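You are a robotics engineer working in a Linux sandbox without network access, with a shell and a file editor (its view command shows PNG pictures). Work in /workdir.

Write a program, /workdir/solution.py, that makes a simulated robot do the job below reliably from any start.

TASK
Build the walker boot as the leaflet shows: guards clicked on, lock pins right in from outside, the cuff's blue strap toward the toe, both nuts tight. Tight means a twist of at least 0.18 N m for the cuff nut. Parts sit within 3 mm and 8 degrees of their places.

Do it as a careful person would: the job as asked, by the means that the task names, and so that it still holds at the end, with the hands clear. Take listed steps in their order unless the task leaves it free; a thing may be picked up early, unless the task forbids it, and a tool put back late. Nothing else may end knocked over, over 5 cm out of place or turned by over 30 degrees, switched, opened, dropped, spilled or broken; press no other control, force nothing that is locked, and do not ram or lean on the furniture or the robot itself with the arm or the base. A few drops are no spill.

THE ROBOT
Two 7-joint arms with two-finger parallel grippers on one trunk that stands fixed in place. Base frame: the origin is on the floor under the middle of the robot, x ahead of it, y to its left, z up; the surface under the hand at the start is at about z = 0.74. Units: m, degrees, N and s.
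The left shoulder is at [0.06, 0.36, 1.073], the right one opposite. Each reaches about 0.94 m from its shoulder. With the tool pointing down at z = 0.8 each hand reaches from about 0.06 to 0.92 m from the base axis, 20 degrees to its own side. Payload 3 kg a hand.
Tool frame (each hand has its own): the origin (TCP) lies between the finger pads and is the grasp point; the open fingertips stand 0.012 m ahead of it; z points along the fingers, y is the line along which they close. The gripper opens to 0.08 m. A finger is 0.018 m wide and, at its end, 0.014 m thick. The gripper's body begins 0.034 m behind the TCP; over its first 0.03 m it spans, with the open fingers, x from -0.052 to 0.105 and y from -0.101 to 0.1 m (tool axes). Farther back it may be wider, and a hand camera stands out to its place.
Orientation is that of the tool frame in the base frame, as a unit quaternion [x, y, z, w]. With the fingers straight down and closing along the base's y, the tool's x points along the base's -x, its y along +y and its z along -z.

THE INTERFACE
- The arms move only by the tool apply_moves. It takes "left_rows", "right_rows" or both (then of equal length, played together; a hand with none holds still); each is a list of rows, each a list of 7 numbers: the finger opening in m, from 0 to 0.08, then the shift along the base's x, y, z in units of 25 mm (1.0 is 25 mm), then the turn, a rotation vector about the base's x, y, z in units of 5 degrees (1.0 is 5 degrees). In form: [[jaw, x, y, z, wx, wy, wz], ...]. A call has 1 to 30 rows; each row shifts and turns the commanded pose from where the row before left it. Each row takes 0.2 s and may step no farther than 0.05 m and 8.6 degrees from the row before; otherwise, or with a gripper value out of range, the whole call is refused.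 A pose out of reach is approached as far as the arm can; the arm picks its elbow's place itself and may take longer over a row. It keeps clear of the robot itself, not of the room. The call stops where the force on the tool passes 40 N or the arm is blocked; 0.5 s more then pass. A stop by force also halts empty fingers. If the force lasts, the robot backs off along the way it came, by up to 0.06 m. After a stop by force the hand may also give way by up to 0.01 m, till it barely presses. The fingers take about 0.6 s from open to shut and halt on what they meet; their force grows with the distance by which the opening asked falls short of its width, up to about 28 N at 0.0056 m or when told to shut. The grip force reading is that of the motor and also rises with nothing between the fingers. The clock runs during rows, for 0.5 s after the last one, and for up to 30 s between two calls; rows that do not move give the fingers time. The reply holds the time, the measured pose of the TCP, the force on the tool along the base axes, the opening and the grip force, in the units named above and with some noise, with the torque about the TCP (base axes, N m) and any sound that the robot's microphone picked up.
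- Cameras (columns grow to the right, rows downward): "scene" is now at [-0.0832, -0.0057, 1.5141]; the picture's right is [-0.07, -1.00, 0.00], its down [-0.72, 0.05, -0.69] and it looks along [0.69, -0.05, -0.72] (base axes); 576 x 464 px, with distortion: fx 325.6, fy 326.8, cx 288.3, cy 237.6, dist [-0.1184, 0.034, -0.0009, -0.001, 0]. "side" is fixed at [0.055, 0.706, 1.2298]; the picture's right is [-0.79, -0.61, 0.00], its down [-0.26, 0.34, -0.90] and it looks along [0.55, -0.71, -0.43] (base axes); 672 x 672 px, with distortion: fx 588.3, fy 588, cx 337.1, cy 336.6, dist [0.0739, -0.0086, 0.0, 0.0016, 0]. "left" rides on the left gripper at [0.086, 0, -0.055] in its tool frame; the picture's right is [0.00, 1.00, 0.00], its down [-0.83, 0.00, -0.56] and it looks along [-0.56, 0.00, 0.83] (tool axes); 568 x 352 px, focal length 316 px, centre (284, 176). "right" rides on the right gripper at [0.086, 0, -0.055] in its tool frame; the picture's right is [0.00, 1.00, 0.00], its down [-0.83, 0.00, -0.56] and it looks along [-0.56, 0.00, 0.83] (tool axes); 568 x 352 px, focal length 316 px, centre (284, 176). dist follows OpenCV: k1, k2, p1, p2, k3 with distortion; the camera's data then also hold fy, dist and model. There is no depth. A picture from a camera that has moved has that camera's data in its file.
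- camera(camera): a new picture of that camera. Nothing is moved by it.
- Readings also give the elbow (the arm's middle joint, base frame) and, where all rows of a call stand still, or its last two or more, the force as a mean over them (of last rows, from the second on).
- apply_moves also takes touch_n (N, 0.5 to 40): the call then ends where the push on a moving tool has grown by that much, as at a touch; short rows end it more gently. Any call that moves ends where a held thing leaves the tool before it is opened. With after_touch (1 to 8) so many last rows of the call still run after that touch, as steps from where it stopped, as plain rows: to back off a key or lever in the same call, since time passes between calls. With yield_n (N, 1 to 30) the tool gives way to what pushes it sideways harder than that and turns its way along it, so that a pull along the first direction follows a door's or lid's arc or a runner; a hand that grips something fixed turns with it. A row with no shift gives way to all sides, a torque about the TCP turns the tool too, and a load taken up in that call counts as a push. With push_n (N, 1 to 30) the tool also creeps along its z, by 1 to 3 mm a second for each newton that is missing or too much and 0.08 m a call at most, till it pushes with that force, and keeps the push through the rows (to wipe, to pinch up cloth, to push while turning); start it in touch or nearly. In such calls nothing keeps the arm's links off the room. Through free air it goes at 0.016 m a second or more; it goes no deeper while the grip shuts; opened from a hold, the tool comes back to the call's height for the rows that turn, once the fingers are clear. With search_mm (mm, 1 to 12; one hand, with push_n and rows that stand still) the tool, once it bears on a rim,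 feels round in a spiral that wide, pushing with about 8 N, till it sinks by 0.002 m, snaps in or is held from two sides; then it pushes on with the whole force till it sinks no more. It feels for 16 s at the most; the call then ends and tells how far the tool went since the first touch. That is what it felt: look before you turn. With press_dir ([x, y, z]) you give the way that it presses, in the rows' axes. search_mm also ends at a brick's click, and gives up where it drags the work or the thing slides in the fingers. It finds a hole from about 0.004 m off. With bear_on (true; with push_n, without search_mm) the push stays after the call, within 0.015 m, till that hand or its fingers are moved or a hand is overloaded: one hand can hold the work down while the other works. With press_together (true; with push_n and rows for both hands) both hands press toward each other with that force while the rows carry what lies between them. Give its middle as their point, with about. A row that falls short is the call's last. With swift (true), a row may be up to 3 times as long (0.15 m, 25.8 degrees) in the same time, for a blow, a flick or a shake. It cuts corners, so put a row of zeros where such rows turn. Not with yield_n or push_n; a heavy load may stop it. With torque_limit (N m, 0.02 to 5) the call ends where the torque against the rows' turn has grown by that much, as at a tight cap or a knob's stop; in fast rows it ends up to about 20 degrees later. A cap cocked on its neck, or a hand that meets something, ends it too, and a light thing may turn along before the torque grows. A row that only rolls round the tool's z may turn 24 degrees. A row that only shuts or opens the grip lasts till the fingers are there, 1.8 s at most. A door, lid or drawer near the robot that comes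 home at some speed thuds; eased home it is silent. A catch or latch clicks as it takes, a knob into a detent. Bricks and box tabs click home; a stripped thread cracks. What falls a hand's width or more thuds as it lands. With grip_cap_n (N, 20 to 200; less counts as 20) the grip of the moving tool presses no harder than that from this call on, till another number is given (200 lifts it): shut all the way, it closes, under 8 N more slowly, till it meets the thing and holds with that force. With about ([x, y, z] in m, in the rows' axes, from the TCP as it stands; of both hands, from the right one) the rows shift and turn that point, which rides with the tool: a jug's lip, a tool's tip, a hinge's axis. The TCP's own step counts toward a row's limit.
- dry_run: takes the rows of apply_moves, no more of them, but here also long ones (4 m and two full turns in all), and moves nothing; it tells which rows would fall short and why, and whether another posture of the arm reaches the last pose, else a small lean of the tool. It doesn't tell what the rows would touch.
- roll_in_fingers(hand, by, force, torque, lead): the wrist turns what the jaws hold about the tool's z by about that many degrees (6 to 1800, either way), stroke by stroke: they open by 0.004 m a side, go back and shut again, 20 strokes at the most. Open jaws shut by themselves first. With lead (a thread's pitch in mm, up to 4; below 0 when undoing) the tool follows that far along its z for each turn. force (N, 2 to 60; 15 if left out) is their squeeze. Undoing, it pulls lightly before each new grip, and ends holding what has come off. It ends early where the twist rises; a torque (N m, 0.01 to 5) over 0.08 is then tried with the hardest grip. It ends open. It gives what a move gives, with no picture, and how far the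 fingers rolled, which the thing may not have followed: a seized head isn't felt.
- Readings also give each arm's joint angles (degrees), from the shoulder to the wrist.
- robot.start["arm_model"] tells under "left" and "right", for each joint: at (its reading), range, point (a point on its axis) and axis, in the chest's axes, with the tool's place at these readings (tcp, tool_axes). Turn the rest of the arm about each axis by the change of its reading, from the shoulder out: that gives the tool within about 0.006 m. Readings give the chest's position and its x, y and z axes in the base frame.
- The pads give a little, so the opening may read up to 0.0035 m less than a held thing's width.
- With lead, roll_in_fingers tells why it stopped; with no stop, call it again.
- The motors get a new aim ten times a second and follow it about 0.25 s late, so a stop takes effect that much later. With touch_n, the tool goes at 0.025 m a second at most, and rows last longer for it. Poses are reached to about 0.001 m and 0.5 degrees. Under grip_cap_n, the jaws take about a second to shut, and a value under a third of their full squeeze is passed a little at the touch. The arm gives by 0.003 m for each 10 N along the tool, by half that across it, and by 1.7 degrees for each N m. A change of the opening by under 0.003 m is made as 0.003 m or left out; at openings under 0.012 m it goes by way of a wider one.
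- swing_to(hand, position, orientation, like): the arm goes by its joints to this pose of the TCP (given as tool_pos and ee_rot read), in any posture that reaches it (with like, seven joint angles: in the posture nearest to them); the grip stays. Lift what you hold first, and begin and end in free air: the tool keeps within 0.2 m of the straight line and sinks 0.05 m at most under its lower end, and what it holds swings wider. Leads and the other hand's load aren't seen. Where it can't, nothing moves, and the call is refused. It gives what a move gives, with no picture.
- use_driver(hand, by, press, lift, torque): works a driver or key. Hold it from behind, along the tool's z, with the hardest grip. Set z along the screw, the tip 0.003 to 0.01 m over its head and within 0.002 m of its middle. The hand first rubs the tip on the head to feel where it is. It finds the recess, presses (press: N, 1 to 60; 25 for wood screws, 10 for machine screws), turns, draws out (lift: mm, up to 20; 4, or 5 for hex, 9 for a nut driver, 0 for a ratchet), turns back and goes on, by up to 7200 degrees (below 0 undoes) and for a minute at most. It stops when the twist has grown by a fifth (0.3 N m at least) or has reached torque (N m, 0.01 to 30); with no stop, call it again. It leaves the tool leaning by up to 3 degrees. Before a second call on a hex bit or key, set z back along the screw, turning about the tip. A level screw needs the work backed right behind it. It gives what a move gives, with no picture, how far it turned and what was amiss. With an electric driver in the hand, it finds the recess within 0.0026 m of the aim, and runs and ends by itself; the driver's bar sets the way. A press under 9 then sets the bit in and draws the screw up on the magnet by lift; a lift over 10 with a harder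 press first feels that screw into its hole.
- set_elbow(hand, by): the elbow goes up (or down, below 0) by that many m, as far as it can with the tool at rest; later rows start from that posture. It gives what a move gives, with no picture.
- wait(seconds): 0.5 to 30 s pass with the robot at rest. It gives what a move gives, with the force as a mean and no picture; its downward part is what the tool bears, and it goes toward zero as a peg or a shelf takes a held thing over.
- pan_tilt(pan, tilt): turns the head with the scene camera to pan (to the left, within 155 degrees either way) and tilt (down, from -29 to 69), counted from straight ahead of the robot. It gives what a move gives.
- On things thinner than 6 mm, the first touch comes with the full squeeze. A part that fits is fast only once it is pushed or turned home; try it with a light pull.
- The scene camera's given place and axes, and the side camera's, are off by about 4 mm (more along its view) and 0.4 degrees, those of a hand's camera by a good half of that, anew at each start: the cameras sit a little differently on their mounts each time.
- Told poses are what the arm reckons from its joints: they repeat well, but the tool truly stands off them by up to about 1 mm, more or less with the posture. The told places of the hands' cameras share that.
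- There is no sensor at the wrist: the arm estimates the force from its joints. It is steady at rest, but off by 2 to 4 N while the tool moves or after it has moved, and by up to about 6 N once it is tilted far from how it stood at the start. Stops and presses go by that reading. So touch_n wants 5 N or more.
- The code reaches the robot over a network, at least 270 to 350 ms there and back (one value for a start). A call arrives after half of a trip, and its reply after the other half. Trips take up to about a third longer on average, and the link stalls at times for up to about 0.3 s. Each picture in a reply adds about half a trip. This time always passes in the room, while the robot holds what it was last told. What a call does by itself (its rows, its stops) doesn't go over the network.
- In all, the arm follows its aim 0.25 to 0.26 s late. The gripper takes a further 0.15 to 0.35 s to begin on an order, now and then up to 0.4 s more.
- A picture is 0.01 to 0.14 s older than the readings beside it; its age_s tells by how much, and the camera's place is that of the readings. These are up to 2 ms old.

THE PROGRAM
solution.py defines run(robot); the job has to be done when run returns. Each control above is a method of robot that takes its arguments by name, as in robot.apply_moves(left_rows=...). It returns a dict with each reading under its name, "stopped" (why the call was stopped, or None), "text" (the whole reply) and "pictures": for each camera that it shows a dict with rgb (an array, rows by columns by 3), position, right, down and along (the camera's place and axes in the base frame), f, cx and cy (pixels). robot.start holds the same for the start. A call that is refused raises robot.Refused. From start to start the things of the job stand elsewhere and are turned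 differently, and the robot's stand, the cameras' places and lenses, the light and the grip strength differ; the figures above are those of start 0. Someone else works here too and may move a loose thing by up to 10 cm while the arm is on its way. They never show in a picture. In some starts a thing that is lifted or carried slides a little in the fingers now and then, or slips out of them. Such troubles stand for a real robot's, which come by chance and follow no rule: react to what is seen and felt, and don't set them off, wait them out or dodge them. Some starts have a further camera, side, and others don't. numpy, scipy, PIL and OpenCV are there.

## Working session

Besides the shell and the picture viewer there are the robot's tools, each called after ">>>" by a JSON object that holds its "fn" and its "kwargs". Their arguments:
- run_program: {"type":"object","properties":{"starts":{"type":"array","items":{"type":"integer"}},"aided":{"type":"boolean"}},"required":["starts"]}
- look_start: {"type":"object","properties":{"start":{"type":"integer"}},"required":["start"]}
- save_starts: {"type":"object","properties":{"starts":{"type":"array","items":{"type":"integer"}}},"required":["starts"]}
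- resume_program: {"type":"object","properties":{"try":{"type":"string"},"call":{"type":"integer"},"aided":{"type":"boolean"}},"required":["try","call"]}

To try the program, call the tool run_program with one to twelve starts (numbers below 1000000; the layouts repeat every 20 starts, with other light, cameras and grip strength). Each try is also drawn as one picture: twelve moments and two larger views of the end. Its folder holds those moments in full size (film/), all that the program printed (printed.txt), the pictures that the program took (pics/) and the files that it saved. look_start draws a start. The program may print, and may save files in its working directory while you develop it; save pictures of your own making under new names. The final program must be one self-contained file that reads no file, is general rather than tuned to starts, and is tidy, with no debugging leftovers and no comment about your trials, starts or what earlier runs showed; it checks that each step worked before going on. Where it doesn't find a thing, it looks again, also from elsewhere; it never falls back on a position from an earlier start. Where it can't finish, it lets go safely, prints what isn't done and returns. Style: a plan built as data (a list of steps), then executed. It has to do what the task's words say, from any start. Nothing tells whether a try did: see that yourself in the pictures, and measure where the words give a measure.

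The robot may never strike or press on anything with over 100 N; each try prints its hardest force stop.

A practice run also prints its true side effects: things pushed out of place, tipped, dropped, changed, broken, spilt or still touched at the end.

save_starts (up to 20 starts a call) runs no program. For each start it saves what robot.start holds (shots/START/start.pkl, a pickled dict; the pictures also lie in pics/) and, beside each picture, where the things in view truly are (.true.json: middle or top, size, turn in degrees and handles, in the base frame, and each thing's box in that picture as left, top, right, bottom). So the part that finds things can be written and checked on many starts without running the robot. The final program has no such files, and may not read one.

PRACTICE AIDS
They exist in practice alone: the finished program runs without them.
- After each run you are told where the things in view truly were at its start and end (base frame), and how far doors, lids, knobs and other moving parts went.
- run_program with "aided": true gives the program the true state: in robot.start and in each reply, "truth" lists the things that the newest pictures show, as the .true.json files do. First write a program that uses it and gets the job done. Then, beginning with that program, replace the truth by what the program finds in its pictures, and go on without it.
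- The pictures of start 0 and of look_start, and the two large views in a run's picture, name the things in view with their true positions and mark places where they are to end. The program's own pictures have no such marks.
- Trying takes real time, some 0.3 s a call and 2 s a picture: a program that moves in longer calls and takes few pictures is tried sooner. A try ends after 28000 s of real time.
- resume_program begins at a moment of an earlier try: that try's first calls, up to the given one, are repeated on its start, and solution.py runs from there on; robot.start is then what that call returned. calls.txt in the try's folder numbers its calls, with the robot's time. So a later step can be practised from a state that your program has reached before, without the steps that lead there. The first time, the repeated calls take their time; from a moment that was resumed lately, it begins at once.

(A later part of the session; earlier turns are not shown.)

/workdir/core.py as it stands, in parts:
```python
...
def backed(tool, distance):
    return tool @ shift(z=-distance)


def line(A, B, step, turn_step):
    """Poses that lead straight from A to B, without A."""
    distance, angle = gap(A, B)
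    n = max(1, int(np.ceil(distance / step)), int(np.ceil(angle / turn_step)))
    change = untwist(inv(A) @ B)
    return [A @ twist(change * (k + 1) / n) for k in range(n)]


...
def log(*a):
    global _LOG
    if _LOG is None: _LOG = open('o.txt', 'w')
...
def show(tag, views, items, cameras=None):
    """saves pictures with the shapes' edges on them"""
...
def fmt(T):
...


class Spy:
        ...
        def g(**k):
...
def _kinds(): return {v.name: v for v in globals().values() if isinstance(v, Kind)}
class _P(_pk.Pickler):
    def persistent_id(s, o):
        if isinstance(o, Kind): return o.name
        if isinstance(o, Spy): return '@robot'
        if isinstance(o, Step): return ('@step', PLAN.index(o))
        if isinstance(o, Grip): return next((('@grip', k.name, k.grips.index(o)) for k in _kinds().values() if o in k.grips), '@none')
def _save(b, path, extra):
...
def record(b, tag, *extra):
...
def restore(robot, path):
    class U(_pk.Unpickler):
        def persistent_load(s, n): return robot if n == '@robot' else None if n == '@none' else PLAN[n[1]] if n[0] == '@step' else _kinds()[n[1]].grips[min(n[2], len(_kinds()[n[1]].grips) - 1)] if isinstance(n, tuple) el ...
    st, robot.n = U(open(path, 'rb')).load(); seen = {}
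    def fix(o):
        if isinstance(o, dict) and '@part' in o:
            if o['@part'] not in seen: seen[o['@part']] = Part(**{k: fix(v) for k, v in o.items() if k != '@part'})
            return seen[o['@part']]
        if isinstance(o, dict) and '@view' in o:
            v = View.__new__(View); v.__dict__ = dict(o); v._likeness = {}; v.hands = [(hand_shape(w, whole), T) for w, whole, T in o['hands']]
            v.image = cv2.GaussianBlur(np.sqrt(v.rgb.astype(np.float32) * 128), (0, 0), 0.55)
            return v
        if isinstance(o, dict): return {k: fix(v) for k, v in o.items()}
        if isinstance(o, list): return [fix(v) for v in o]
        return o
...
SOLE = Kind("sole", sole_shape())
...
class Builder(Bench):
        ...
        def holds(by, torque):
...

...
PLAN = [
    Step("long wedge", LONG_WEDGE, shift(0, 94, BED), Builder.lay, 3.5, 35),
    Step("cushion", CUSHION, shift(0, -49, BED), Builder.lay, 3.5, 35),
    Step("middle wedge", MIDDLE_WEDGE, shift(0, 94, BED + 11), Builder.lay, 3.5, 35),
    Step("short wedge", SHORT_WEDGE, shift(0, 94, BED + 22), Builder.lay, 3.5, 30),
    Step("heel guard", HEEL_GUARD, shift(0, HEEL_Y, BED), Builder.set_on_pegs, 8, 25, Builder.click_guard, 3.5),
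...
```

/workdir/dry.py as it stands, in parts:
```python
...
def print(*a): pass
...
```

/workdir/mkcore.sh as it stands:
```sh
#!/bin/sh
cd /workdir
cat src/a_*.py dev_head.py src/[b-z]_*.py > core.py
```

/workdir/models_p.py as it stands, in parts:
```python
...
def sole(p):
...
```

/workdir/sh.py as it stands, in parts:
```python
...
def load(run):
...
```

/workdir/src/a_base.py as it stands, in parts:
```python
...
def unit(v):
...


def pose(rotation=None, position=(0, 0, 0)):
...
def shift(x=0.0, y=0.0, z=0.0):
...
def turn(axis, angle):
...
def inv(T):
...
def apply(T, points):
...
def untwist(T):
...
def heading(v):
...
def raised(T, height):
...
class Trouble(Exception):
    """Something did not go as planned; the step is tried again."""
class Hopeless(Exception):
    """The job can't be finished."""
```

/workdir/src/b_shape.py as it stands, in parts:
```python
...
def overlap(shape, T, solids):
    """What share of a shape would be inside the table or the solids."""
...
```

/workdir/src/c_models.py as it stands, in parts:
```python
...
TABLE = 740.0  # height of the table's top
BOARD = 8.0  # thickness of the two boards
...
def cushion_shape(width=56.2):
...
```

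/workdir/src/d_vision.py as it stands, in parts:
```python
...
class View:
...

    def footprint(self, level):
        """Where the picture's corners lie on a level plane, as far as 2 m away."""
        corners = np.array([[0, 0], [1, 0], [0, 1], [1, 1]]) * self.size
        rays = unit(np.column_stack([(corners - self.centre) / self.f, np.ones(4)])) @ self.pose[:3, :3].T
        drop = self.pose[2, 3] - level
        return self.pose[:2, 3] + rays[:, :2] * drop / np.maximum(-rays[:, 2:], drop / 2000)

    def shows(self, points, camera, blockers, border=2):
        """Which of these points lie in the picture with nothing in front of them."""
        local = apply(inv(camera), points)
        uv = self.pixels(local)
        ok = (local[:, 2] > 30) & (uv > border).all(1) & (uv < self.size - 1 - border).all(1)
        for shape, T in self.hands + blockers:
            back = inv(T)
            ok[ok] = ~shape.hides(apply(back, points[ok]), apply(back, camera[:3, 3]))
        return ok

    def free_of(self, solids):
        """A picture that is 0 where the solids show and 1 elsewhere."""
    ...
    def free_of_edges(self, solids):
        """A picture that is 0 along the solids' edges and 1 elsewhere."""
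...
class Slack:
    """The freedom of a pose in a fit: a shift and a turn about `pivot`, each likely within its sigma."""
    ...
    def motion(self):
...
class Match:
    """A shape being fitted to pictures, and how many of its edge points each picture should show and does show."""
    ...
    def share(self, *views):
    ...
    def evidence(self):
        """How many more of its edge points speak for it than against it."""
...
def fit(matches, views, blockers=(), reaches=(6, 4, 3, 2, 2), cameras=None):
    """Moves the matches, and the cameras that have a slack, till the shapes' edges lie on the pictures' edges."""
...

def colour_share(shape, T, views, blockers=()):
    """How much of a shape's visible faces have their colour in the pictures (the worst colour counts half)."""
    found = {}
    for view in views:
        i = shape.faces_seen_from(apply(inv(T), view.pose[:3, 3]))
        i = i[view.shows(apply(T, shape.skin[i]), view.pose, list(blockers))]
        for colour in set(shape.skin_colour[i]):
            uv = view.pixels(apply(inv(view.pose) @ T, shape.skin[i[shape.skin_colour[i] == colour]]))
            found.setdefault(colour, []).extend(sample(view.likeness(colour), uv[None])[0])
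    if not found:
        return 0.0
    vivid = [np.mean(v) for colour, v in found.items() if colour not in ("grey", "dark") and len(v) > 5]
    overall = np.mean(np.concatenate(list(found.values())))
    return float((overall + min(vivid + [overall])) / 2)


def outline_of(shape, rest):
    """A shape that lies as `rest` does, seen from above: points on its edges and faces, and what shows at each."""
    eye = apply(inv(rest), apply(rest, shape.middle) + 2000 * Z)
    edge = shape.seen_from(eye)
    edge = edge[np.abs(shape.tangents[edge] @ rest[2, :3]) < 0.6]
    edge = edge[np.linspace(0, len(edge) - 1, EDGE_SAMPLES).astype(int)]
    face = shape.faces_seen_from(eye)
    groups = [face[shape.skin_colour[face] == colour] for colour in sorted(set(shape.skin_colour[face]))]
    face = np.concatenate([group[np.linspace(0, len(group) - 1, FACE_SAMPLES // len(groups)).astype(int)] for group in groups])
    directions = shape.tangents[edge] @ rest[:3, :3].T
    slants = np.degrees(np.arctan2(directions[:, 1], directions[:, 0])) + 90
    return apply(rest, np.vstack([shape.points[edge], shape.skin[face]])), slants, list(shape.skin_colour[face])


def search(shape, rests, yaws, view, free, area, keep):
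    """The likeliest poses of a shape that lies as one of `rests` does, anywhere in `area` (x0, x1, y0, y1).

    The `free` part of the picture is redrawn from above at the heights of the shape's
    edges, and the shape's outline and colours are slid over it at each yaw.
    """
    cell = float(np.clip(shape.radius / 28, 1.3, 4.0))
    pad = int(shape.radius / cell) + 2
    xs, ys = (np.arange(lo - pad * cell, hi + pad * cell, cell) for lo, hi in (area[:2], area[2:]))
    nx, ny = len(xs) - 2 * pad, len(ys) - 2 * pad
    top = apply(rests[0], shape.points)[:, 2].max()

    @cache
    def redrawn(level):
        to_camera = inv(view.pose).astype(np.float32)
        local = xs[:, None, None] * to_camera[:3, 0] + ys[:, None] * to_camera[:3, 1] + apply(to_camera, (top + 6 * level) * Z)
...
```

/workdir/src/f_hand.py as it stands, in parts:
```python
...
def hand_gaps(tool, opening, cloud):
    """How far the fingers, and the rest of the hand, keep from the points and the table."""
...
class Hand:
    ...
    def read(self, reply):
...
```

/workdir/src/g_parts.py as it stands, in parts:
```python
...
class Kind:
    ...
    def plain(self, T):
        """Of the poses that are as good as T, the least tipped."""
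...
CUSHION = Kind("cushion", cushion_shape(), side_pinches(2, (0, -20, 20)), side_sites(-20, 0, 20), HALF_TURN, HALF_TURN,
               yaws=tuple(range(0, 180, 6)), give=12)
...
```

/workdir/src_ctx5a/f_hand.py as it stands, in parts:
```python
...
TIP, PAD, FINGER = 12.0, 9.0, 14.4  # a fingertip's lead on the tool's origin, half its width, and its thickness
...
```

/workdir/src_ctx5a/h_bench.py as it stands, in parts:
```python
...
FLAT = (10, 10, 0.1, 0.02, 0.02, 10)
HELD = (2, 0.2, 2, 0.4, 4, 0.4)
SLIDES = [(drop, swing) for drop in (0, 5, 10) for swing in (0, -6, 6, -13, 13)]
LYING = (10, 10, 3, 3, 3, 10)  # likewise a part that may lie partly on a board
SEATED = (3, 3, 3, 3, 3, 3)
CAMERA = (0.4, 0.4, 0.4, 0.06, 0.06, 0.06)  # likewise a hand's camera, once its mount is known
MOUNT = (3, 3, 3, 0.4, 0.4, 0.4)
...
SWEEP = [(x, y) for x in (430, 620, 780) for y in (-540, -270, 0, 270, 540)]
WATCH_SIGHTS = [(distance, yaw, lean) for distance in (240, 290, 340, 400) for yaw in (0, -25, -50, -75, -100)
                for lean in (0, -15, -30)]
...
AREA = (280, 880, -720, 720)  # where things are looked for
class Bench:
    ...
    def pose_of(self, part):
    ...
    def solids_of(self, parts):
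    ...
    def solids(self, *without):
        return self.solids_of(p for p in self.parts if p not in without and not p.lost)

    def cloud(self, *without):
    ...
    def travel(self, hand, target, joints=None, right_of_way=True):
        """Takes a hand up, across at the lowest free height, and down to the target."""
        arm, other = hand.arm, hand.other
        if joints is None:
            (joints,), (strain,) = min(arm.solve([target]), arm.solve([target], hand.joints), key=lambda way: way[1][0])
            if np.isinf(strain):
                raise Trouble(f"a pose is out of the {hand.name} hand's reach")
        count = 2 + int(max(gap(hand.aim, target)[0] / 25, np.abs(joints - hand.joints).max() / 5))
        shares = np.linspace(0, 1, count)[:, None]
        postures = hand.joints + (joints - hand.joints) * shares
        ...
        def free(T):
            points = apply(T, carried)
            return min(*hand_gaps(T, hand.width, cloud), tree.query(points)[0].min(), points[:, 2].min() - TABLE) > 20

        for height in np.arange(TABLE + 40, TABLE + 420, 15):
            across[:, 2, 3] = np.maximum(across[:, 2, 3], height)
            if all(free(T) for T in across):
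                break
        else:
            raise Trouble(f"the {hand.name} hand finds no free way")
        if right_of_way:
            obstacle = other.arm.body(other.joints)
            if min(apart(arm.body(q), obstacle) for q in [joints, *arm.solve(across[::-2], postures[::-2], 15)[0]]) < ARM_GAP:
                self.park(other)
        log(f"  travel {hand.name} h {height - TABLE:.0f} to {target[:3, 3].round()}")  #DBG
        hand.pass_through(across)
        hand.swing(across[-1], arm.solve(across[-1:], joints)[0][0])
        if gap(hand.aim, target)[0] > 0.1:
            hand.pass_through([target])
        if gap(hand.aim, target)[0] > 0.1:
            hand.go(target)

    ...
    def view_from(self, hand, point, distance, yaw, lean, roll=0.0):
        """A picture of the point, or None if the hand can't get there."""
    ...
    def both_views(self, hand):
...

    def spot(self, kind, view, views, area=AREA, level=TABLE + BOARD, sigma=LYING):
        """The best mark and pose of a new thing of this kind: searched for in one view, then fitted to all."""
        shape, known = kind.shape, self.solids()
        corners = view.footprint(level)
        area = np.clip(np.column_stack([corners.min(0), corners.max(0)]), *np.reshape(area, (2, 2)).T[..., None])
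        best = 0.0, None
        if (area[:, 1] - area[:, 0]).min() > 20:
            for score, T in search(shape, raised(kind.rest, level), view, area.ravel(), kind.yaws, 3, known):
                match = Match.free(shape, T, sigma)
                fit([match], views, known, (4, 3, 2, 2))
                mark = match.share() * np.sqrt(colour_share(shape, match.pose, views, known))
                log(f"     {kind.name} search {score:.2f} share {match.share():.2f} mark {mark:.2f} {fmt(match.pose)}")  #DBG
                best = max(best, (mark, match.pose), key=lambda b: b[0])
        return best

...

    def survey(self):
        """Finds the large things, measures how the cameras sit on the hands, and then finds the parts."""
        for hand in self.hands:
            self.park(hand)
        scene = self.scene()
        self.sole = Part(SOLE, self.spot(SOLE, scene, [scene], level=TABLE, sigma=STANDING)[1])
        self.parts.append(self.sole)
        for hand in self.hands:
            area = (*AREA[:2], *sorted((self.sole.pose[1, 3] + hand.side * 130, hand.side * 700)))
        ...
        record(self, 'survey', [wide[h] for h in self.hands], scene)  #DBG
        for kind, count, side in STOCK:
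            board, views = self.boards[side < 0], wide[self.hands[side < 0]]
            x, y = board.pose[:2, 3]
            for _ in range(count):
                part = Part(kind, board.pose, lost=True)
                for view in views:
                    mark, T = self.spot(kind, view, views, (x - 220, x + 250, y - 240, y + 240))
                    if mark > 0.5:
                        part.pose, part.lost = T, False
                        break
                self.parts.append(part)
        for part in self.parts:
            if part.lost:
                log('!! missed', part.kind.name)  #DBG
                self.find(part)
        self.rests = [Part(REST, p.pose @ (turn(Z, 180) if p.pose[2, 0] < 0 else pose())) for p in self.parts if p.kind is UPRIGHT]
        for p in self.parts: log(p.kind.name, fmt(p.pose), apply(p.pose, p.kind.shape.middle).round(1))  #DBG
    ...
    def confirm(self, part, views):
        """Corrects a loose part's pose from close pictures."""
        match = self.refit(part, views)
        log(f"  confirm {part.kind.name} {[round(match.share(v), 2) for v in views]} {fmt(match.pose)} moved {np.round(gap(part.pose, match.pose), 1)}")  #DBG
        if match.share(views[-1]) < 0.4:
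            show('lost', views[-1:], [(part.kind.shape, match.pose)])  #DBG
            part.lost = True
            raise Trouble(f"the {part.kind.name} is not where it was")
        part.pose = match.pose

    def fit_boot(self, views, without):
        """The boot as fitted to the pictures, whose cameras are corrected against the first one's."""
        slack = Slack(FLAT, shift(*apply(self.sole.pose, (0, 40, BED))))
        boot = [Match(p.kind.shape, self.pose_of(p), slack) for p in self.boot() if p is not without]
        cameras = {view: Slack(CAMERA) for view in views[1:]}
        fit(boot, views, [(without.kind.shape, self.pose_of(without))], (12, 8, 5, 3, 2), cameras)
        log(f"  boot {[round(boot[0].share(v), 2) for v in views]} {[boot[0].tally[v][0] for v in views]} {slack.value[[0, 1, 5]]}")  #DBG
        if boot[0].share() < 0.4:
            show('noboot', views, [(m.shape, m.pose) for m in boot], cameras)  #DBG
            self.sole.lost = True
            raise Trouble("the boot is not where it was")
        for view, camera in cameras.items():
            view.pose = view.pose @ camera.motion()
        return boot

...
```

View /workdir/v/a.png

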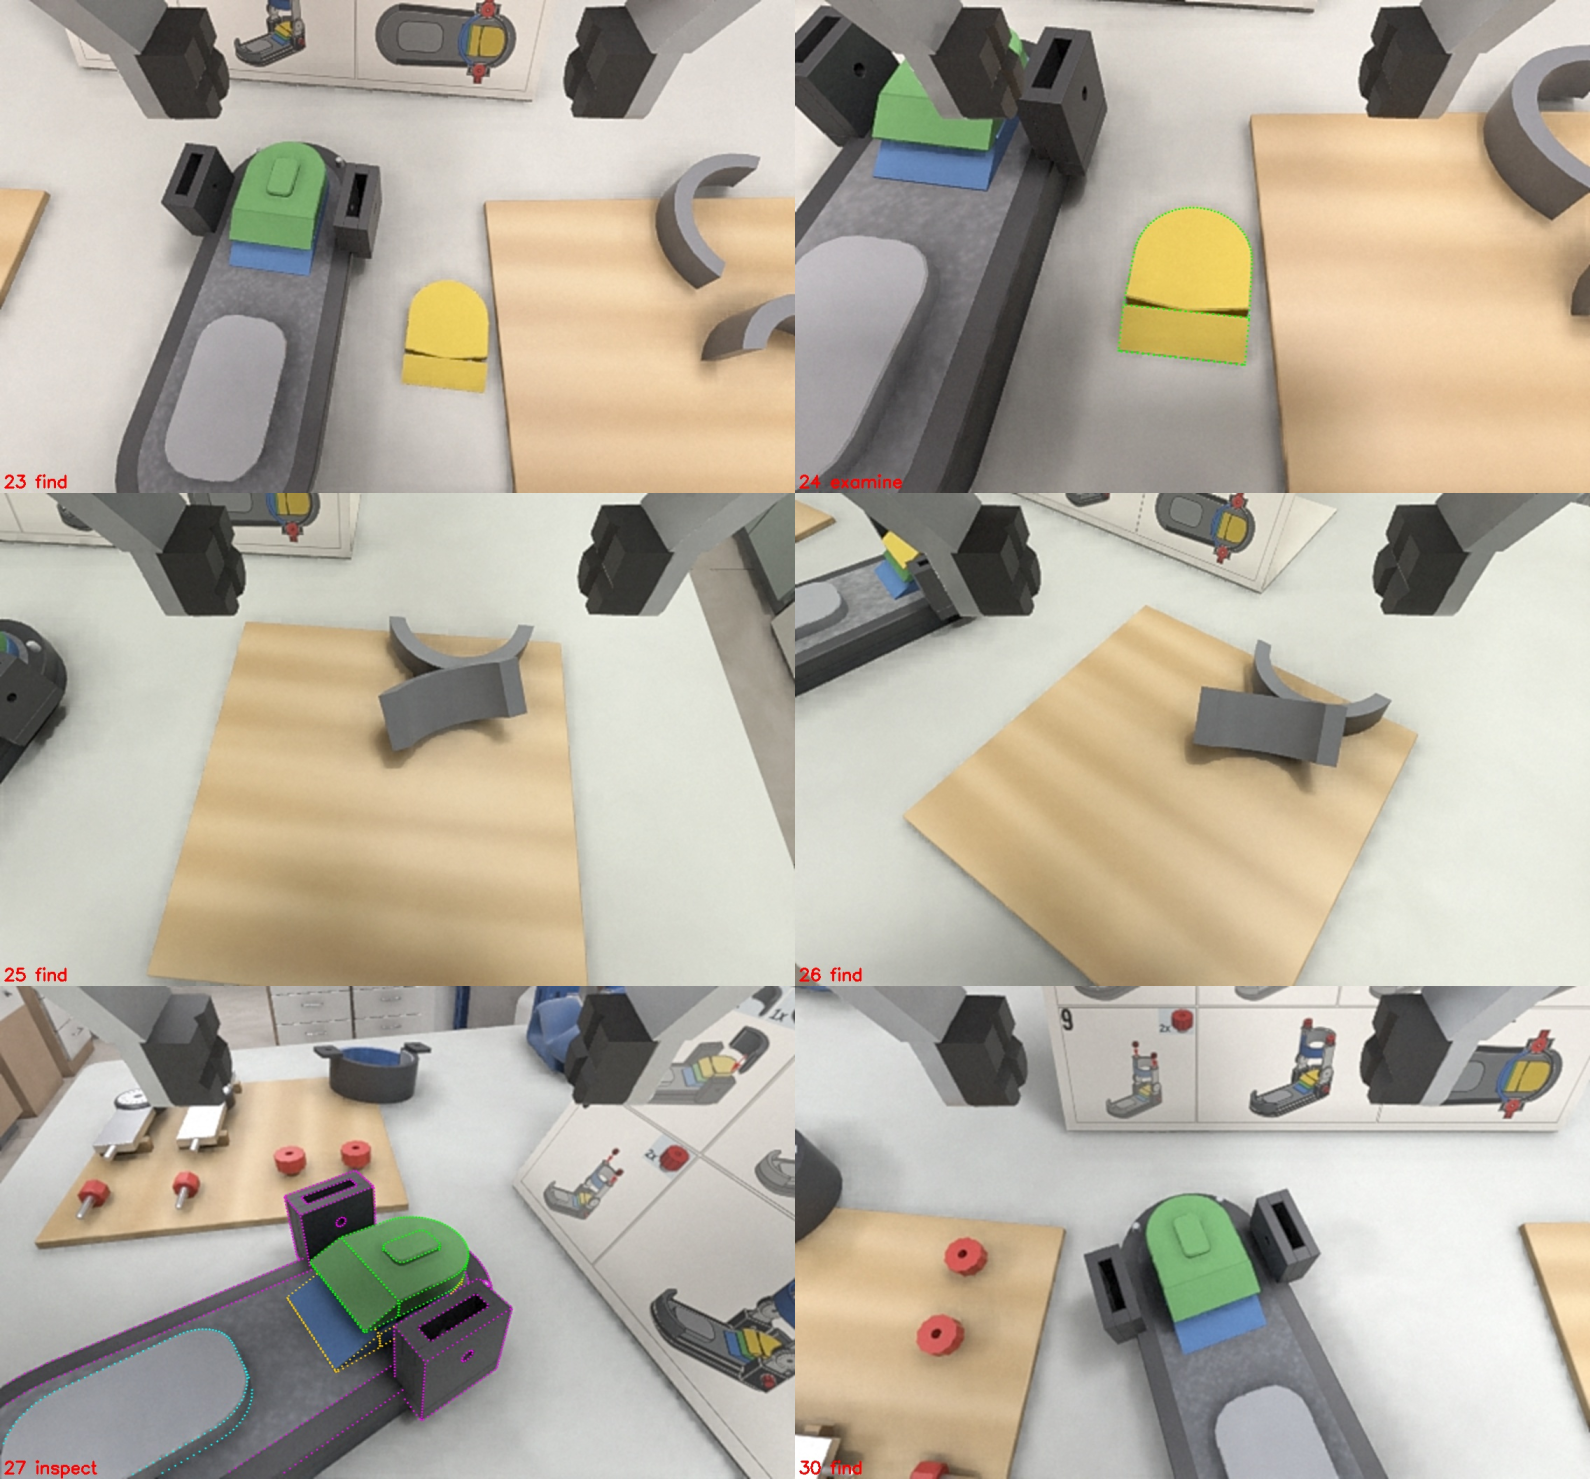

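```bash
cd /workdir && python3 - <<'EOF'
import re
def sub(path, old, new, count=1):
    s=open(path).read()
    assert s.count(old)>=1, (path, old[:60])
    if count==1: assert s.count(old)==1, (path, old[:60], s.count(old))
    open(path,'w').write(s.replace(old,new))
def between(path, a, b, new):
    s=open(path).read(); i=s.index(a); j=s.index(b,i) if b else len(s)
    open(path,'w').write(s[:i]+new+s[j:])
open('/workdir/ed.py','w').write('''def sub(path, old, new):
    path='/workdir/src/'+path+'.py'; s=open(path).read()
    assert s.count(old)==1, (path, old[:60], s.count(old))
    open(path,'w').write(s.replace(old,new))
def between(path, a, b, new):
    path='/workdir/src/'+path+'.py'; s=open(path).read(); assert s.count(a)==1,(a,s.count(a)); i=s.index(a); j=s.index(b,i) if b else len(s)
    open(path,'w').write(s[:i]+new+s[j:])
''')
EOF
python3 - <<'EOF'
import sys; sys.path.insert(0,'/workdir')
from ed import *
# vision
between('d_vision','    def footprint(self, level):','    def shows(','''    def footprint(self, area):
        """The part of an area (x0, x1, y0, y1) of the table that lies within the picture's corners."""
        corners = np.array([[0, 0], [1, 0], [0, 1], [1, 1]]) * self.size
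        rays = unit(np.column_stack([(corners - self.centre) / self.f, np.ones(4)])) @ self.pose[:3, :3].T
        drop = self.pose[2, 3] - TABLE
        corners = self.pose[:2, 3] + rays[:, :2] * drop / np.maximum(-rays[:, 2:], drop / 2000)
        return np.clip(np.column_stack([corners.min(0), corners.max(0)]), *np.reshape(area, (2, 2)).T[..., None]).ravel()

''')
sub('d_vision','''    cell = float(np.clip(shape.radius / 28, 1.3, 4.0))
''','''    area = view.footprint(area)
    if min(area[1::2] - area[::2]) < 20:
        return []
    cell = float(np.clip(shape.radius / 28, 1.3, 4.0))
''')
sub('d_vision','''def colour_share(''','''def best_fit(matches, views, blockers, reaches, camera_sigma=None):
    """Fits several guesses at one thing, and gives the one that the pictures bear out best."""
    for match in matches:
        fit([match], views, blockers, reaches, {view: Slack(camera_sigma) for view in views if camera_sigma})
    return max(matches, key=Match.evidence)


def colour_share(''')
sub('d_vision','''def outline_of(''','''def around(point, reach):
    return point[0] - reach, point[0] + reach, point[1] - reach, point[1] + reach


def outline_of(''')

# bench
sub('h_bench','''SEATED = (3, 3, 3, 3, 3, 3)
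''','''FALLEN = (10, 10, 12, 12, 12, 12)
NUDGED = (10, 10, 0.5, 0.3, 0.3, 10)
SEATED = (3, 3, 3, 3, 3, 3)
''')
sub('h_bench','''WATCH_SIGHTS =''','''CLOSE_SIGHTS = ((220, 0, 25), (220, -50, 0), (220, 35, 0), (220, 0, 0), (260, 0, -15), (260, -70, -10), (300, 0, 15))
WATCH_SIGHTS =''')
sub('h_bench','''        return self.solids_of(p for p in self.parts if p not in without and not p.lost)
''','''        return self.solids_of(p for p in self.parts if not (p in without or p.lost or p.step and self.sole.lost))
''')
sub('h_bench','''        """Takes a hand up, across at the lowest free height, and down to the target."""''',
'''        """Takes a hand up, across at the lowest free height, and down to the target; a part is carried low."""''')
sub('h_bench','''            return min(*hand_gaps(T, hand.width, cloud), tree.query(points)[0].min(), points[:, 2].min() - TABLE) > 20
''','''            return min(*hand_gaps(T, hand.width, cloud), tree.query(points)[0].min(), points[:, 2].min() - TABLE - 10) > 20
''')
sub('h_bench','''            raise Trouble(f"the {hand.name} hand finds no free way")
''','''            raise Trouble(f"the {hand.name} hand finds no free way")
        if hand.load:
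            for T in across[1:-1]:
                while free(raised(T, -10)):
                    T[2, 3] -= 10
            across[:, 2, 3] = maximum_filter1d(across[:, 2, 3], 5)
''')
between('h_bench','    def spot(self, kind','    def survey(','''    def judge(self, kind, guesses, views, sigma):
        """Fits the guesses at a new thing to the pictures; gives the best one's mark, from 0 to 1, and its pose."""
        shape, known = kind.shape, self.solids()
        best = 0.0, 0.0, None
        for T in guesses:
            match = Match.free(shape, T, sigma)
            fit([match], views, known, (7, 4, 3, 2, 2) if sigma is FALLEN else (4, 3, 2, 2))
            mark = match.share() * np.sqrt(colour_share(shape, match.pose, views, known))
            weight = mark * np.sqrt(sum(found for _, found in match.tally.values()))
            log(f"     {kind.name} search share {match.share():.2f} mark {mark:.2f} weight {weight:.1f} {fmt(match.pose)} mid {apply(match.pose, shape.middle).round()} overlap {overlap(shape, match.pose, known):.2f}")  #DBG
            if weight > best[0] and overlap(shape, match.pose, known) < 0.15:
                best = weight, mark, match.pose
        return best[1:]

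    def spot(self, kind, view, views, area=AREA, level=TABLE + BOARD, sigma=LYING):
        """Searches one picture for a thing that rests as it should, and judges it by all the pictures."""
        guesses = search(kind.shape, [raised(kind.rest, level)], kind.yaws, view, view.free_of(self.solids()), area, 3)
        return self.judge(kind, guesses, views, sigma)

    def spot_fallen(self, kind, views, area, hunches=()):
        """Searches the first picture for a part that may lie any way up, and on top of other things."""
        lies = [raised(T, TABLE + level) for level in (4, 28, 52) for T in kind.lies]
        guesses = search(kind.shape, lies, range(0, 360, 8), views[0], views[0].free_of_edges(self.solids()), area, 20)
        mark, T = self.judge(kind, [*hunches, *guesses], views, FALLEN)
        if T is None:
            return mark, T
        middle = shift(*kind.shape.middle)
        turned = [*kind.rolls, *(middle @ turn(axis, 180) @ inv(middle) for axis in (X, Y, Z))]
        return self.judge(kind, [T @ U for U in turned], views, FALLEN)

    def sweep(self, place):
        """Pictures of the table around a place, and then of all of it, each with the hand that took it."""
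        places = [place[:2]] * 2 + sorted(SWEEP, key=lambda other: np.linalg.norm(other - place[:2]))
        for k, place in enumerate(places):
            sights = ((330, 0, 22), (330, -30, 5), (330, 0, 5), (380, 0, -12))
            for hand in sorted((h for h in self.hands if not h.load), key=lambda h: -h.side * place[1]):
                view = next(filter(None, (self.view_from(hand, np.r_[place, TABLE], *s) for s in sights[k == 1:])), None)
                if view:
                    yield hand, view, place
                    break

    def examine(self, hand, part, T):
        """Takes close pictures of what may be a lost part; if it is, it has a pose again."""
        kind, point = part.kind, apply(T, part.kind.shape.middle)
        views = list(islice(filter(None, (self.view_from(hand, point, *s) for s in CLOSE_SIGHTS)), 3))
        if not views:
            return
        record(self, 'examine', self.parts.index(part), T, views)  #DBG
        if part is self.sole:
            mark, T = self.judge(kind, [shift(*T[:2, 3], TABLE) @ turn(Z, heading(T[:3, 0]))], views, FLAT)
        else:
            mark, T = self.spot_fallen(kind, views, around(point, 30), [T])
        if T is not None: log(f"  examine {kind.name} {mark:.2f} {fmt(T)}"); show('examine', views, [(kind.shape, T)])  #DBG
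        if mark > 0.5:
            part.pose, part.lost = kind.plain(T), False

    def find(self, part):
        """Looks for a part that is not where it was."""
        for hand, view, place in self.sweep(apply(part.pose, part.kind.shape.middle)):
            record(self, 'find', view)  #DBG
            show('find', [view], [])  #DBG
            mark, T = self.spot(part.kind, view, [view], level=TABLE + BOARD / 2)
            if mark > 0.4:
                self.examine(hand, part, T)
            if part.lost and part is not self.sole:
                mark, T = self.spot_fallen(part.kind, [view], around(place, 140))
                if mark > 0.35:
                    self.examine(hand, part, T)
            if not part.lost:
                return
        raise Hopeless(f"the {part.kind.name} is nowhere to be seen")

    def refit(self, part, views, sigma, reaches):
        guesses = [Match.free(part.kind.shape, part.pose @ roll, sigma) for roll in part.kind.rolls]
        return best_fit(guesses, views, self.solids(part), reaches, CAMERA)

''')
sub('h_bench','if mark > 0.5:\n                        part.pose','if mark > 0.42:\n                        part.pose')
sub('h_bench','match = self.refit(part, views)\n','match = self.refit(part, views, NUDGED, (7, 5, 3, 2, 2))\n')
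between('h_bench','''        if boot[0].share() < 0.4:''',None,'''        if sum(due for due, _ in boot[0].tally.values()) < 60:
            slack.value[:] = 0
        elif boot[0].share() < 0.4:
            show('noboot', views, [(m.shape, m.pose) for m in boot], cameras)  #DBG
            self.sole.lost = True
            raise Trouble("the boot is not where it was")
        for view, camera in cameras.items():
            view.pose = view.pose @ camera.motion()
        return boot

    def fit_held(self, hand, views, blockers):
        """The part in a hand as fitted to the pictures; it may have slid in the fingers."""
        kind, T = hand.load.kind, self.pose_of(hand.load)
        shape = cushion_shape(hand.width + 1.3) if kind is CUSHION else kind.shape  # the grip squashes it
        pads = hand.pose @ shift(z=TIP / 2)
        fall = pads[:3, :3].T @ -Z * [1, 0, 1]
        trials = []
        for drop, swing in SLIDES:
            guesses = [Match(shape, T @ roll, Slack(HELD, pads, np.r_[fall * drop, 0, swing, 0])) for roll in kind.rolls]
            trials.append(best_fit(guesses, views, blockers, (7, 4, 2)))
            log('     trial', drop, swing, trials[-1].slack.value, [round(trials[-1].share(v), 2) for v in views], [g.evidence() for g in guesses])  #DBG
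            if min(trials[-1].share(view) for view in views) > 0.62:
                break
        held = max(trials, key=Match.share)
        if held.share() < 0.35:
            show('slid', views, [(held.shape, held.pose)])  #DBG
            raise Trouble(f"the {kind.name} has slid too far in the fingers")
        return held

    def measure(self, hand):
        """Fits the boot, and the part in the hand, to both hands' pictures."""
        views = self.both_views(hand)
        record(self, 'measure', hand.name, views)  #DBG
        boot = self.fit_boot(views, hand.load)
        held = self.fit_held(hand, views, [(m.shape, m.pose) for m in boot])
        cameras = {views[1]: Slack(CAMERA)}
        fit(boot + [held], views, [], (2, 2), cameras)
        log(f"  measure held {[round(held.share(v), 2) for v in views]} {[held.tally[v][0] for v in views]} {untwist(inv(held.slack.pivot) @ held.pose @ inv(self.pose_of(hand.load)) @ held.slack.pivot)}")  #DBG
        show('measure', views, [(m.shape, m.pose) for m in [held] + boot], cameras)  #DBG
        self.sole.pose, hand.hold = boot[0].pose, inv(hand.pose) @ held.pose

    def inspect(self, part, views):
        """Measures the pose of a part that should be in or near its seat; tells if it is seen there."""
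        record(self, 'inspect', self.parts.index(part), views)  #DBG
        boot = self.fit_boot(views, part)
        self.sole.pose = boot[0].pose
        shape, known = part.kind.shape, self.solids(part)
        starts = [self.sole.pose @ shift(*part.step.way * out) @ part.seat for out in (0, 4, 8)] + [part.pose]
        trials = [best_fit([Match.free(shape, T @ roll, SEATED) for roll in part.kind.rolls], views, known, (6, 4, 3, 2, 2))
                  for T in starts]
        # Where the pictures can't tell the depths apart, the part counts as standing at the worst of them.
        match = max((trial for trial in trials if trial.share() > max(map(Match.share, trials)) - 0.04),
                    key=lambda trial: self.offset(part, trial.pose, part.step, part.seat)[0])
        colour = colour_share(shape, match.pose, views, known)
        log(f"  inspect {part.kind.name} off {self.offset(part, match.pose, part.step, part.seat)} share {[round(m.share(), 2) for m in trials]} {[match.tally[v] for v in views]} colour {colour:.2f}")  #DBG
        show('inspect', views, [(m.shape, m.pose) for m in [match] + boot])  #DBG
        if match.share() * np.sqrt(colour) < 0.3:
            return False
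        part.pose = match.pose
        return True
''')
EOF
sed -n 1,30p src/h_bench.py
```

```text
# ---------------------------------------------------------------- the workbench

STANDING = (10, 10, 0.01, 0.001, 0.001, 10)  # how far the pose of a thing on the table may be off
FLAT = (10, 10, 0.1, 0.02, 0.02, 10)
HELD = (2, 0.2, 2, 0.4, 4, 0.4)
SLIDES = [(drop, swing) for drop in (0, 5, 10) for swing in (0, -6, 6, -13, 13)]
LYING = (10, 10, 3, 3, 3, 10)  # likewise a part that may lie partly on a board
FALLEN = (10, 10, 12, 12, 12, 12)
NUDGED = (10, 10, 0.5, 0.3, 0.3, 10)
SEATED = (3, 3, 3, 3, 3, 3)
CAMERA = (0.4, 0.4, 0.4, 0.06, 0.06, 0.06)  # likewise a hand's camera, once its mount is known
MOUNT = (3, 3, 3, 0.4, 0.4, 0.4)
SOLE_SIGHTS = ((330, 0, -8), (260, -45, 0), (290, -90, 5), (290, -10, 22, -8), (260, 25, 5, 20), (190, -10, -5))
BOARD_SIGHTS = (((20, 0, 0), 420, 0, 18), ((-20, 30, 0), 420, 0, 5, -20), ((40, 30, 0), 420, 0, 10, 20))
SWEEP = [(x, y) for x in (430, 620, 780) for y in (-540, -270, 0, 270, 540)]
CLOSE_SIGHTS = ((220, 0, 25), (220, -50, 0), (220, 35, 0), (220, 0, 0), (260, 0, -15), (260, -70, -10), (300, 0, 15))
WATCH_SIGHTS = [(distance, yaw, lean) for distance in (240, 290, 340, 400) for yaw in (0, -25, -50, -75, -100)
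                for lean in (0, -15, -30)]
ARM_GAP = 100.0  # how far the arms are kept apart
AREA = (280, 880, -720, 720)  # where things are looked for


class Bench:
    """What is known of the things on the table, and how the hands move among them."""

    def __init__(self, robot):
        self.robot = robot
        self.left, self.right = self.hands = Hand(robot, "left", 1), Hand(robot, "right", -1)
        self.left.other, self.right.other = self.right, self.left
        self.sole, self.parts, self.boards, self.rests = None, [], [], []
```

```bash
cd /workdir && python3 - <<'EOF'
import re,glob,numpy as np,collections
np.set_printoptions(precision=1,suppress=True,linewidth=200)
D=collections.defaultdict(list)
for f in sorted(glob.glob('runs/035_*/o.txt')):
    k=0
    for l in open(f):
        if l.startswith('== '): k=0
        m=re.search(r'inspect (.*?) off \[(.*?)\]',l)
        if m:
            v=np.array([float(x) for x in m[2].split()]); n=m[1]
            if n=='lock pin': o=(abs(v[0]),np.hypot(v[1],v[2]),np.hypot(v[4],v[5]))
            else: o=(v[2],np.hypot(v[0],v[1]),np.linalg.norm(v[3:5] if n=='nut' else v[3:]))
            D[n,min(k,1)].append(o); k+=1
for k,v in D.items():
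    v=np.array(v); print(k,len(v),'out',np.sort(v[:,0])[[0,len(v)//2,-2 if len(v)>1 else -1,-1]],'aside',np.sort(v[:,1])[-2:],'tilt',np.sort(v[:,2])[-2:])
EOF
grep -B12 -A3 "gripped anew" runs/035_start37/o.txt | grep -v "^  \.\|dbg\|trial" | cut -c1-170 | head -30
```

```text
('long wedge', 0) 10 out [0.4 0.6 0.7 0.9] aside [0.8 0.9] tilt [1.2 2.3]
('cushion', 0) 10 out [0.5 0.7 0.9 1.1] aside [0.8 0.8] tilt [1.1 1.2]
('middle wedge', 0) 10 out [0.2 0.4 0.6 3.4] aside [1.1 2.6] tilt [1.4 4.7]
('short wedge', 0) 8 out [-0.1  0.2  0.5  0.9] aside [0.6 0.6] tilt [1.3 1.9]
('heel guard', 0) 7 out [1.1 1.4 1.5 4.9] aside [0.4 1.6] tilt [0.5 8.7]
('heel guard', 1) 8 out [-0.1  0.3  1.5  5. ] aside [0.6 1.5] tilt [1.5 8.6]
('toe guard', 0) 7 out [1.  1.1 1.2 1.7] aside [0.7 0.8] tilt [0.6 0.6]
('toe guard', 1) 7 out [-0.5 -0.1 -0.   0.4] aside [0.4 0.5] tilt [0.4 1. ]
('upright', 0) 14 out [-0.4 -0.1  0.1  0.1] aside [0.5 0.5] tilt [0.8 0.8]
('lock pin', 0) 14 out [7.  8.6 9.3 9.6] aside [1.1 1.6] tilt [2.7 3.3]
('lock pin', 1) 25 out [0.5 1.1 8.2 9.1] aside [1.8 2. ] tilt [2.6 2.9]
('cuff', 0) 7 out [-0.2  0.   0.1  0.2] aside [0.7 0.7] tilt [0.6 1. ]
('nut', 0) 14 out [5.8 6.1 6.3 6.6] aside [1.1 1.3] tilt [2.2 2.8]
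('nut', 1) 16 out [-0.1  0.6  1.8  2. ] aside [1.  1.4] tilt [1.9 2.5]
('middle wedge', 1) 1 out [3.6 3.6 3.6 3.6] aside [2.3] tilt [5.5]
  travel right h 100 to [ 624. -145.  816.]
  travel left h 40 to [692.  48. 976.]
  boot [0.96, 0.76] [220, 752] [-0.11 -0.22  0.08]
  measure held [0.88, 0.69] [101, 228] [ 1.03  0.04 -0.47  0.34  0.4  -0.09] n 1
!! TROUBLE the long wedge has to be gripped anew
  travel right h 100 to [ 515. -443.  790.]
--
  travel right h 100 to [ 624. -145.  816.]
  travel left h 40 to [692.  48. 976.]
  boot [0.96, 0.76] [219, 752] [-0.03 -0.28  0.04]
  measure held [0.86, 0.72] [101, 227] [ 0.99  0.03 -0.73  0.6   0.59 -0.25] n 1
!! TROUBLE the long wedge has to be gripped anew
  travel right h 100 to [ 516. -443.  790.]
```

```bash
cd /workdir && python3 - <<'EOF'
import sys; sys.path.insert(0,'/workdir')
from ed import *
sub('h_bench','''    def inspect(self, part, views):''','''    def offset(self, T, step, seat):
        """How a pose stands from a seat: out of it, aside and tilted."""
        T = inv(self.sole.pose) @ T
        away, spin = apply(T - seat, step.kind.shape.middle), untwist(T @ inv(seat))[3:]
        out = away @ step.way
        return np.array([out, np.linalg.norm(away - out * step.way), np.linalg.norm(spin - step.kind.axis * spin)])

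    def inspect(self, part, views):''')
sub('h_bench','self.offset(part, trial.pose, part.step','self.offset(trial.pose, part.step')
sub('h_bench','self.offset(part, match.pose, part.step','self.offset(match.pose, part.step')
sub('h_bench','''        part.pose = match.pose
        return True''','''        part.pose, part.off = match.pose, self.offset(match.pose, part.step, part.seat)
        return True''')
s=open('/workdir/dev_head.py').read()
s=s.replace("if k != '@part'})","if k not in ('@part', 'out')})")
s=s.replace("k.grips.index(o)) for k in _kinds().values() if o in k.grips)","k.holds.index(o)) for k in _kinds().values() if o in k.grips or 'holds' in k.__dict__ and o in k.holds)")
s=s.replace("_kinds()[n[1]].grips[min(n[2], len(_kinds()[n[1]].grips) - 1)]","_kinds()[n[1]].holds[n[2]]")
open('/workdir/dev_head.py','w').write(s)
EOF
grep "choose long" runs/035_*/o.txt | cut -c1-110
sh mkcore.sh; cat > t10.py <<'EOF'
exec(open('core.py').read())
S=shift(z=TABLE); solids=[(SOLE.shape,S)]
for step in PLAN:
    k=step.kind; cloud=np.vstack([apply(T,s.cloud) for s,T in solids]); out=[]
    for g,grip in enumerate(k.grips):
        tool=S@step.seat@grip.pose; last=shift(*step.way*grip.short)@tool
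        f,b=np.min([hand_gaps(t,grip.width+2,cloud) for t in [last,*line(last,shift(*step.way*step.hover)@tool,12,90),backed(last,20),backed(last,45)]],0)
        if f>-2.5 and b>2: out.append(f'{g}:{f:.1f}/{b:.0f}')
    print(step.name,len(k.grips),len(k.holds),len(k.lies),' '.join(out[:26]))
    solids.append((k.shape,S@step.seat))
EOF
python3 t10.py
```

```text
runs/035_start35/o.txt:  choose long wedge: right grip 0 twin [0. 0. 0.] cost 1.63 q [  4.  13.   1. 138.  -1.
runs/035_start36/o.txt:  choose long wedge: right grip 0 twin [0. 0. 0.] cost 1.58 q [  6.   8.   1. 145.  -0.
runs/035_start37/o.txt:  choose long wedge: right grip 0 twin [0. 0. 0.] cost 1.39 q [ -8.   8.  -2. 145.   0.
runs/035_start37/o.txt:  choose long wedge: right grip 0 twin [0. 0. 0.] cost 1.39 q [ -9.   8.  -2. 145.   1.
runs/035_start37/o.txt:  choose long wedge: right grip 0 twin [0. 0. 0.] cost 1.39 q [ -9.   9.  -2. 145.   1.
runs/035_start38/o.txt:  choose long wedge: right grip 1 twin [0. 0. 0.] cost 1.86 q [  1.   0.  -4. 157.   1.
runs/035_start39/o.txt:  choose long wedge: right grip 1 twin [0. 0. 0.] cost 1.68 q [  4.   2.  -4. 154.   2.
runs/035_start40/o.txt:  choose long wedge: right grip 0 twin [0. 0. 0.] cost 1.58 q [ -3.   4.  -2. 151.   1.
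runs/035_start41/o.txt:  choose long wedge: right grip 0 twin [0. 0. 0.] cost 2.09 q [ -0.  -2.  -4. 159.  -1.
runs/035_start42/o.txt:  choose long wedge: left grip 0 twin [0. 0. 0.] cost 1.61 q [ 47.  16.   8. 135.  -4. 
runs/035_start42/o.txt:  choose long wedge: right grip 4 twin [0. 0. 0.] cost 2.71 q [ 14.  -4.  -1. 159.   5.
runs/035_start42/o.txt:  choose long wedge: left grip 0 twin [0. 0. 0.] cost 1.61 q [ 47.  16.   8. 135.  -4. 
runs/035_start43/o.txt:  choose long wedge: right grip 0 twin [0. 0. 0.] cost 1.45 q [  1.   8.  -0. 145.  -1.
runs/035_start44/o.txt:  choose long wedge: right grip 0 twin [0. 0. 0.] cost 2.83 q [-20.  -3.  -7. 165.  18.
runs/035_start44/o.txt:  choose long wedge: right grip 0 twin [0. 0. 0.] cost 2.91 q [-21.  -3.  -6. 165.  17.
runs/035_start44/o.txt:  choose long wedge: right grip 0 twin [0. 0. 0.] cost 1.54 q [-16.   3.  -4. 153.   1.
long wedge 70 482 98 2:-0.2/13 5:-0.2/13 6:1.1/15 9:1.1/17 13:0.6/20 14:0.7/9 15:0.7/9 16:0.6/14 19:0.6/14 20:1.1/15 23:1.1/21 27:0.9/19 34:-2.0/12 37:-2.0/14 41:0.7/18 63:-1.0/15 64:-1.0/15 67:0.8/18 68:0.8/19
cushion 42 446 98 0:1.7/45 1:1.7/37 2:1.8/44 3:1.5/27 4:1.5/44 5:1.8/44 6:1.7/29 7:2.0/3 8:2.0/36 9:1.7/35 10:1.4/13 12:1.4/22 13:1.4/22 14:1.7/45 15:1.7/39 16:1.7/39 17:1.5/29 18:1.5/41 19:1.7/39 20:1.8/31 21:1.9/5 22:1.9/36 23:1.8/31 24:1.5/19 26:1.4/23 27:1.5/23
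middle wedge 42 490 98 0:1.9/28 1:1.9/28 2:1.6/24 3:1.7/27 4:1.7/27 5:1.6/24 6:1.0/20 7:1.3/26 8:1.3/26 9:1.0/20 11:1.4/26 12:1.4/26 13:-0.2/17 14:1.9/28 15:1.9/28 16:1.5/27 17:1.5/24 18:1.5/24 19:1.5/27 20:0.7/23 21:0.9/21 22:0.9/21 23:0.7/26 25:-0.1/18 26:-0.1/18 27:0.6/25
short wedge 42 508 98 0:1.9/32 1:1.9/32 2:1.9/29 3:1.9/32 4:1.9/32 5:1.9/29 6:1.9/24 7:1.9/31 8:1.9/31 9:1.9/24 10:1.9/4 11:1.9/31 12:1.9/31 13:1.9/20 14:1.9/32 15:1.9/32 16:1.9/30 17:1.9/29 18:1.9/29 19:1.9/30 20:1.9/28 21:1.9/27 22:1.9/27 23:1.9/28 24:1.9/3 25:1.9/24
heel guard 70 1084 98 0:1.2/47 1:1.2/47 2:1.3/40 3:1.3/40 4:1.3/40 5:1.3/40 6:1.1/32 7:1.1/32 8:1.1/32 9:1.1/32 10:1.1/24 11:1.1/24 12:1.1/24 13:1.1/24 14:1.2/43 15:1.2/43 16:1.0/39 17:1.2/38 18:1.2/38 19:1.0/39 20:1.1/32 21:1.0/32 22:1.0/32 23:1.1/31 24:1.1/24 25:1.3/24
toe guard 70 1002 98 0:5.7/42 1:5.7/42 2:4.9/38 3:4.9/38 4:4.9/38 5:4.9/38 6:4.5/34 7:4.5/34 8:4.5/34 9:4.5/34 10:4.3/23 11:4.3/23 12:4.3/28 13:4.3/28 14:5.7/42 15:5.7/42 16:5.0/38 17:5.0/39 18:5.0/39 19:5.0/38 20:4.7/32 21:4.5/35 22:4.5/35 23:4.7/32 24:4.6/23 25:4.2/23
right upright 24 646 57 0:50.0/33 1:50.0/45 2:50.0/43 3:50.0/50 4:50.0/50 5:50.0/50 6:45.7/50 7:45.7/50 8:45.2/50 9:45.2/50 10:45.1/50 11:45.1/50 12:50.0/33 13:50.0/50 14:50.0/43 15:50.0/50 16:50.0/50 17:50.0/50 18:45.9/50 19:45.9/50 20:45.3/50 21:45.3/50 22:46.3/50 23:46.3/50
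left upright 24 646 57 
left lock pin 10 394 9 7:5.4/9 9:5.3/13
right lock pin 10 394 9 7:5.4/9 9:5.3/13
cuff 140 848 98 0:43.1/33 1:43.1/33 2:35.1/23 3:35.1/23 4:35.1/23 5:35.1/23 6:25.9/14 7:25.9/14 8:25.9/14 9:25.9/14 10:16.0/4 11:16.0/4 12:16.0/4 13:16.0/4 14:37.2/31 15:37.2/27 16:33.1/21 17:31.6/21 18:31.6/21 19:33.1/19 20:24.0/12 21:26.9/12 22:26.9/12 23:24.0/12 24:14.3/2 25:24.9/2
right nut 12 1356 98 0:6.2/40 1:6.2/40 2:6.2/40 3:6.2/40 4:6.2/40 5:6.2/40 6:6.2/40 7:6.2/40 8:6.2/40 9:6.2/40 10:6.2/40 11:6.2/40
left nut 12 1356 98 0:6.2/33 1:6.2/33 2:6.2/39 3:6.2/39 4:6.2/40 5:6.2/40 6:6.2/40 7:6.2/40 8:6.2/40 9:6.2/40 10:6.2/39 11:6.2/39
```

```bash
cd /workdir && for k in sole board leaflet; do echo $k; for f in runs/0[3]*/o.txt; do grep "     $k search" $f | awk '{for(i=1;i<=NF;i++) if($i=="mark") print $(i+1)}' | head -3 | sort -r | head -1; done | sort | tr '\n' ' '; echo; done; grep -h "^mount" runs/035*/o.txt | cut -c1-150 | head -8; grep -h "pan, tilt" -r runs/035_start3[5-9]/calls.txt | head -3
```

```text
sole
0.54 0.58 0.59 0.59 0.59 0.61 0.61 0.62 0.64 0.65 0.65 0.66 0.67 0.67 0.67 0.69 0.69 0.69 0.70 0.70 0.71 0.72 0.76 0.80 
board
0.49 0.50 0.52 0.53 0.54 0.55 0.55 0.56 0.56 0.59 0.59 0.59 0.59 0.59 0.61 0.63 0.63 0.65 0.65 0.66 0.67 0.69 0.69 0.69 
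leaflet
0.34 0.43 0.45 0.47 0.47 0.47 0.47 0.48 0.48 0.49 0.49 0.49 0.50 0.50 0.51 0.51 0.52 0.53 0.53 0.54 0.55 0.55 0.56 0.57 
mount left [-1.06 -1.74 -0.4  -0.28 -0.18  0.23] [0.9, 0.87, 0.88, 0.94, 0.92, 0.89, 0.9, 0.87]
mount right [ 1.7   2.34 -0.41  0.05 -0.1   0.  ] [0.93, 0.93, 0.92, 0.95, 0.92, 0.88, 0.86, 0.91]
mount left [-2.97 -2.79 -0.22 -0.08 -0.04  0.02] [0.86, 0.82, 0.81, 0.86, 0.88, 0.87, 0.83, 0.81, 0.83]
mount right [ 0.43 -0.44 -0.99 -0.01 -0.05 -0.  ] [0.8, 0.75, 0.76, 0.8, 0.76, 0.86, 0.63, 0.8]
mount left [-1.42 -4.5  -2.97 -0.27  0.15  0.18] [0.71, 0.61, 0.44, 0.72, 0.75, 0.8, 0.84, 0.76]
mount right [-1.31  2.1   3.74  0.05 -0.13 -0.12] [0.9, 0.92, 0.84, 0.95, 0.93, 0.93, 0.92, 0.78, 0.91]
mount left [-1.07 -5.31 -2.47 -0.03  0.13 -0.2 ] [0.86, 0.86, 0.86, 0.91, 0.87, 0.92, 0.84, 0.86, 0.87]
mount right [ 0.9  -4.2  -3.05 -0.22  0.15 -0.17] [0.9, 0.93, 0.89, 0.94, 0.9, 0.92, 0.9, 0.86, 0.9]
```

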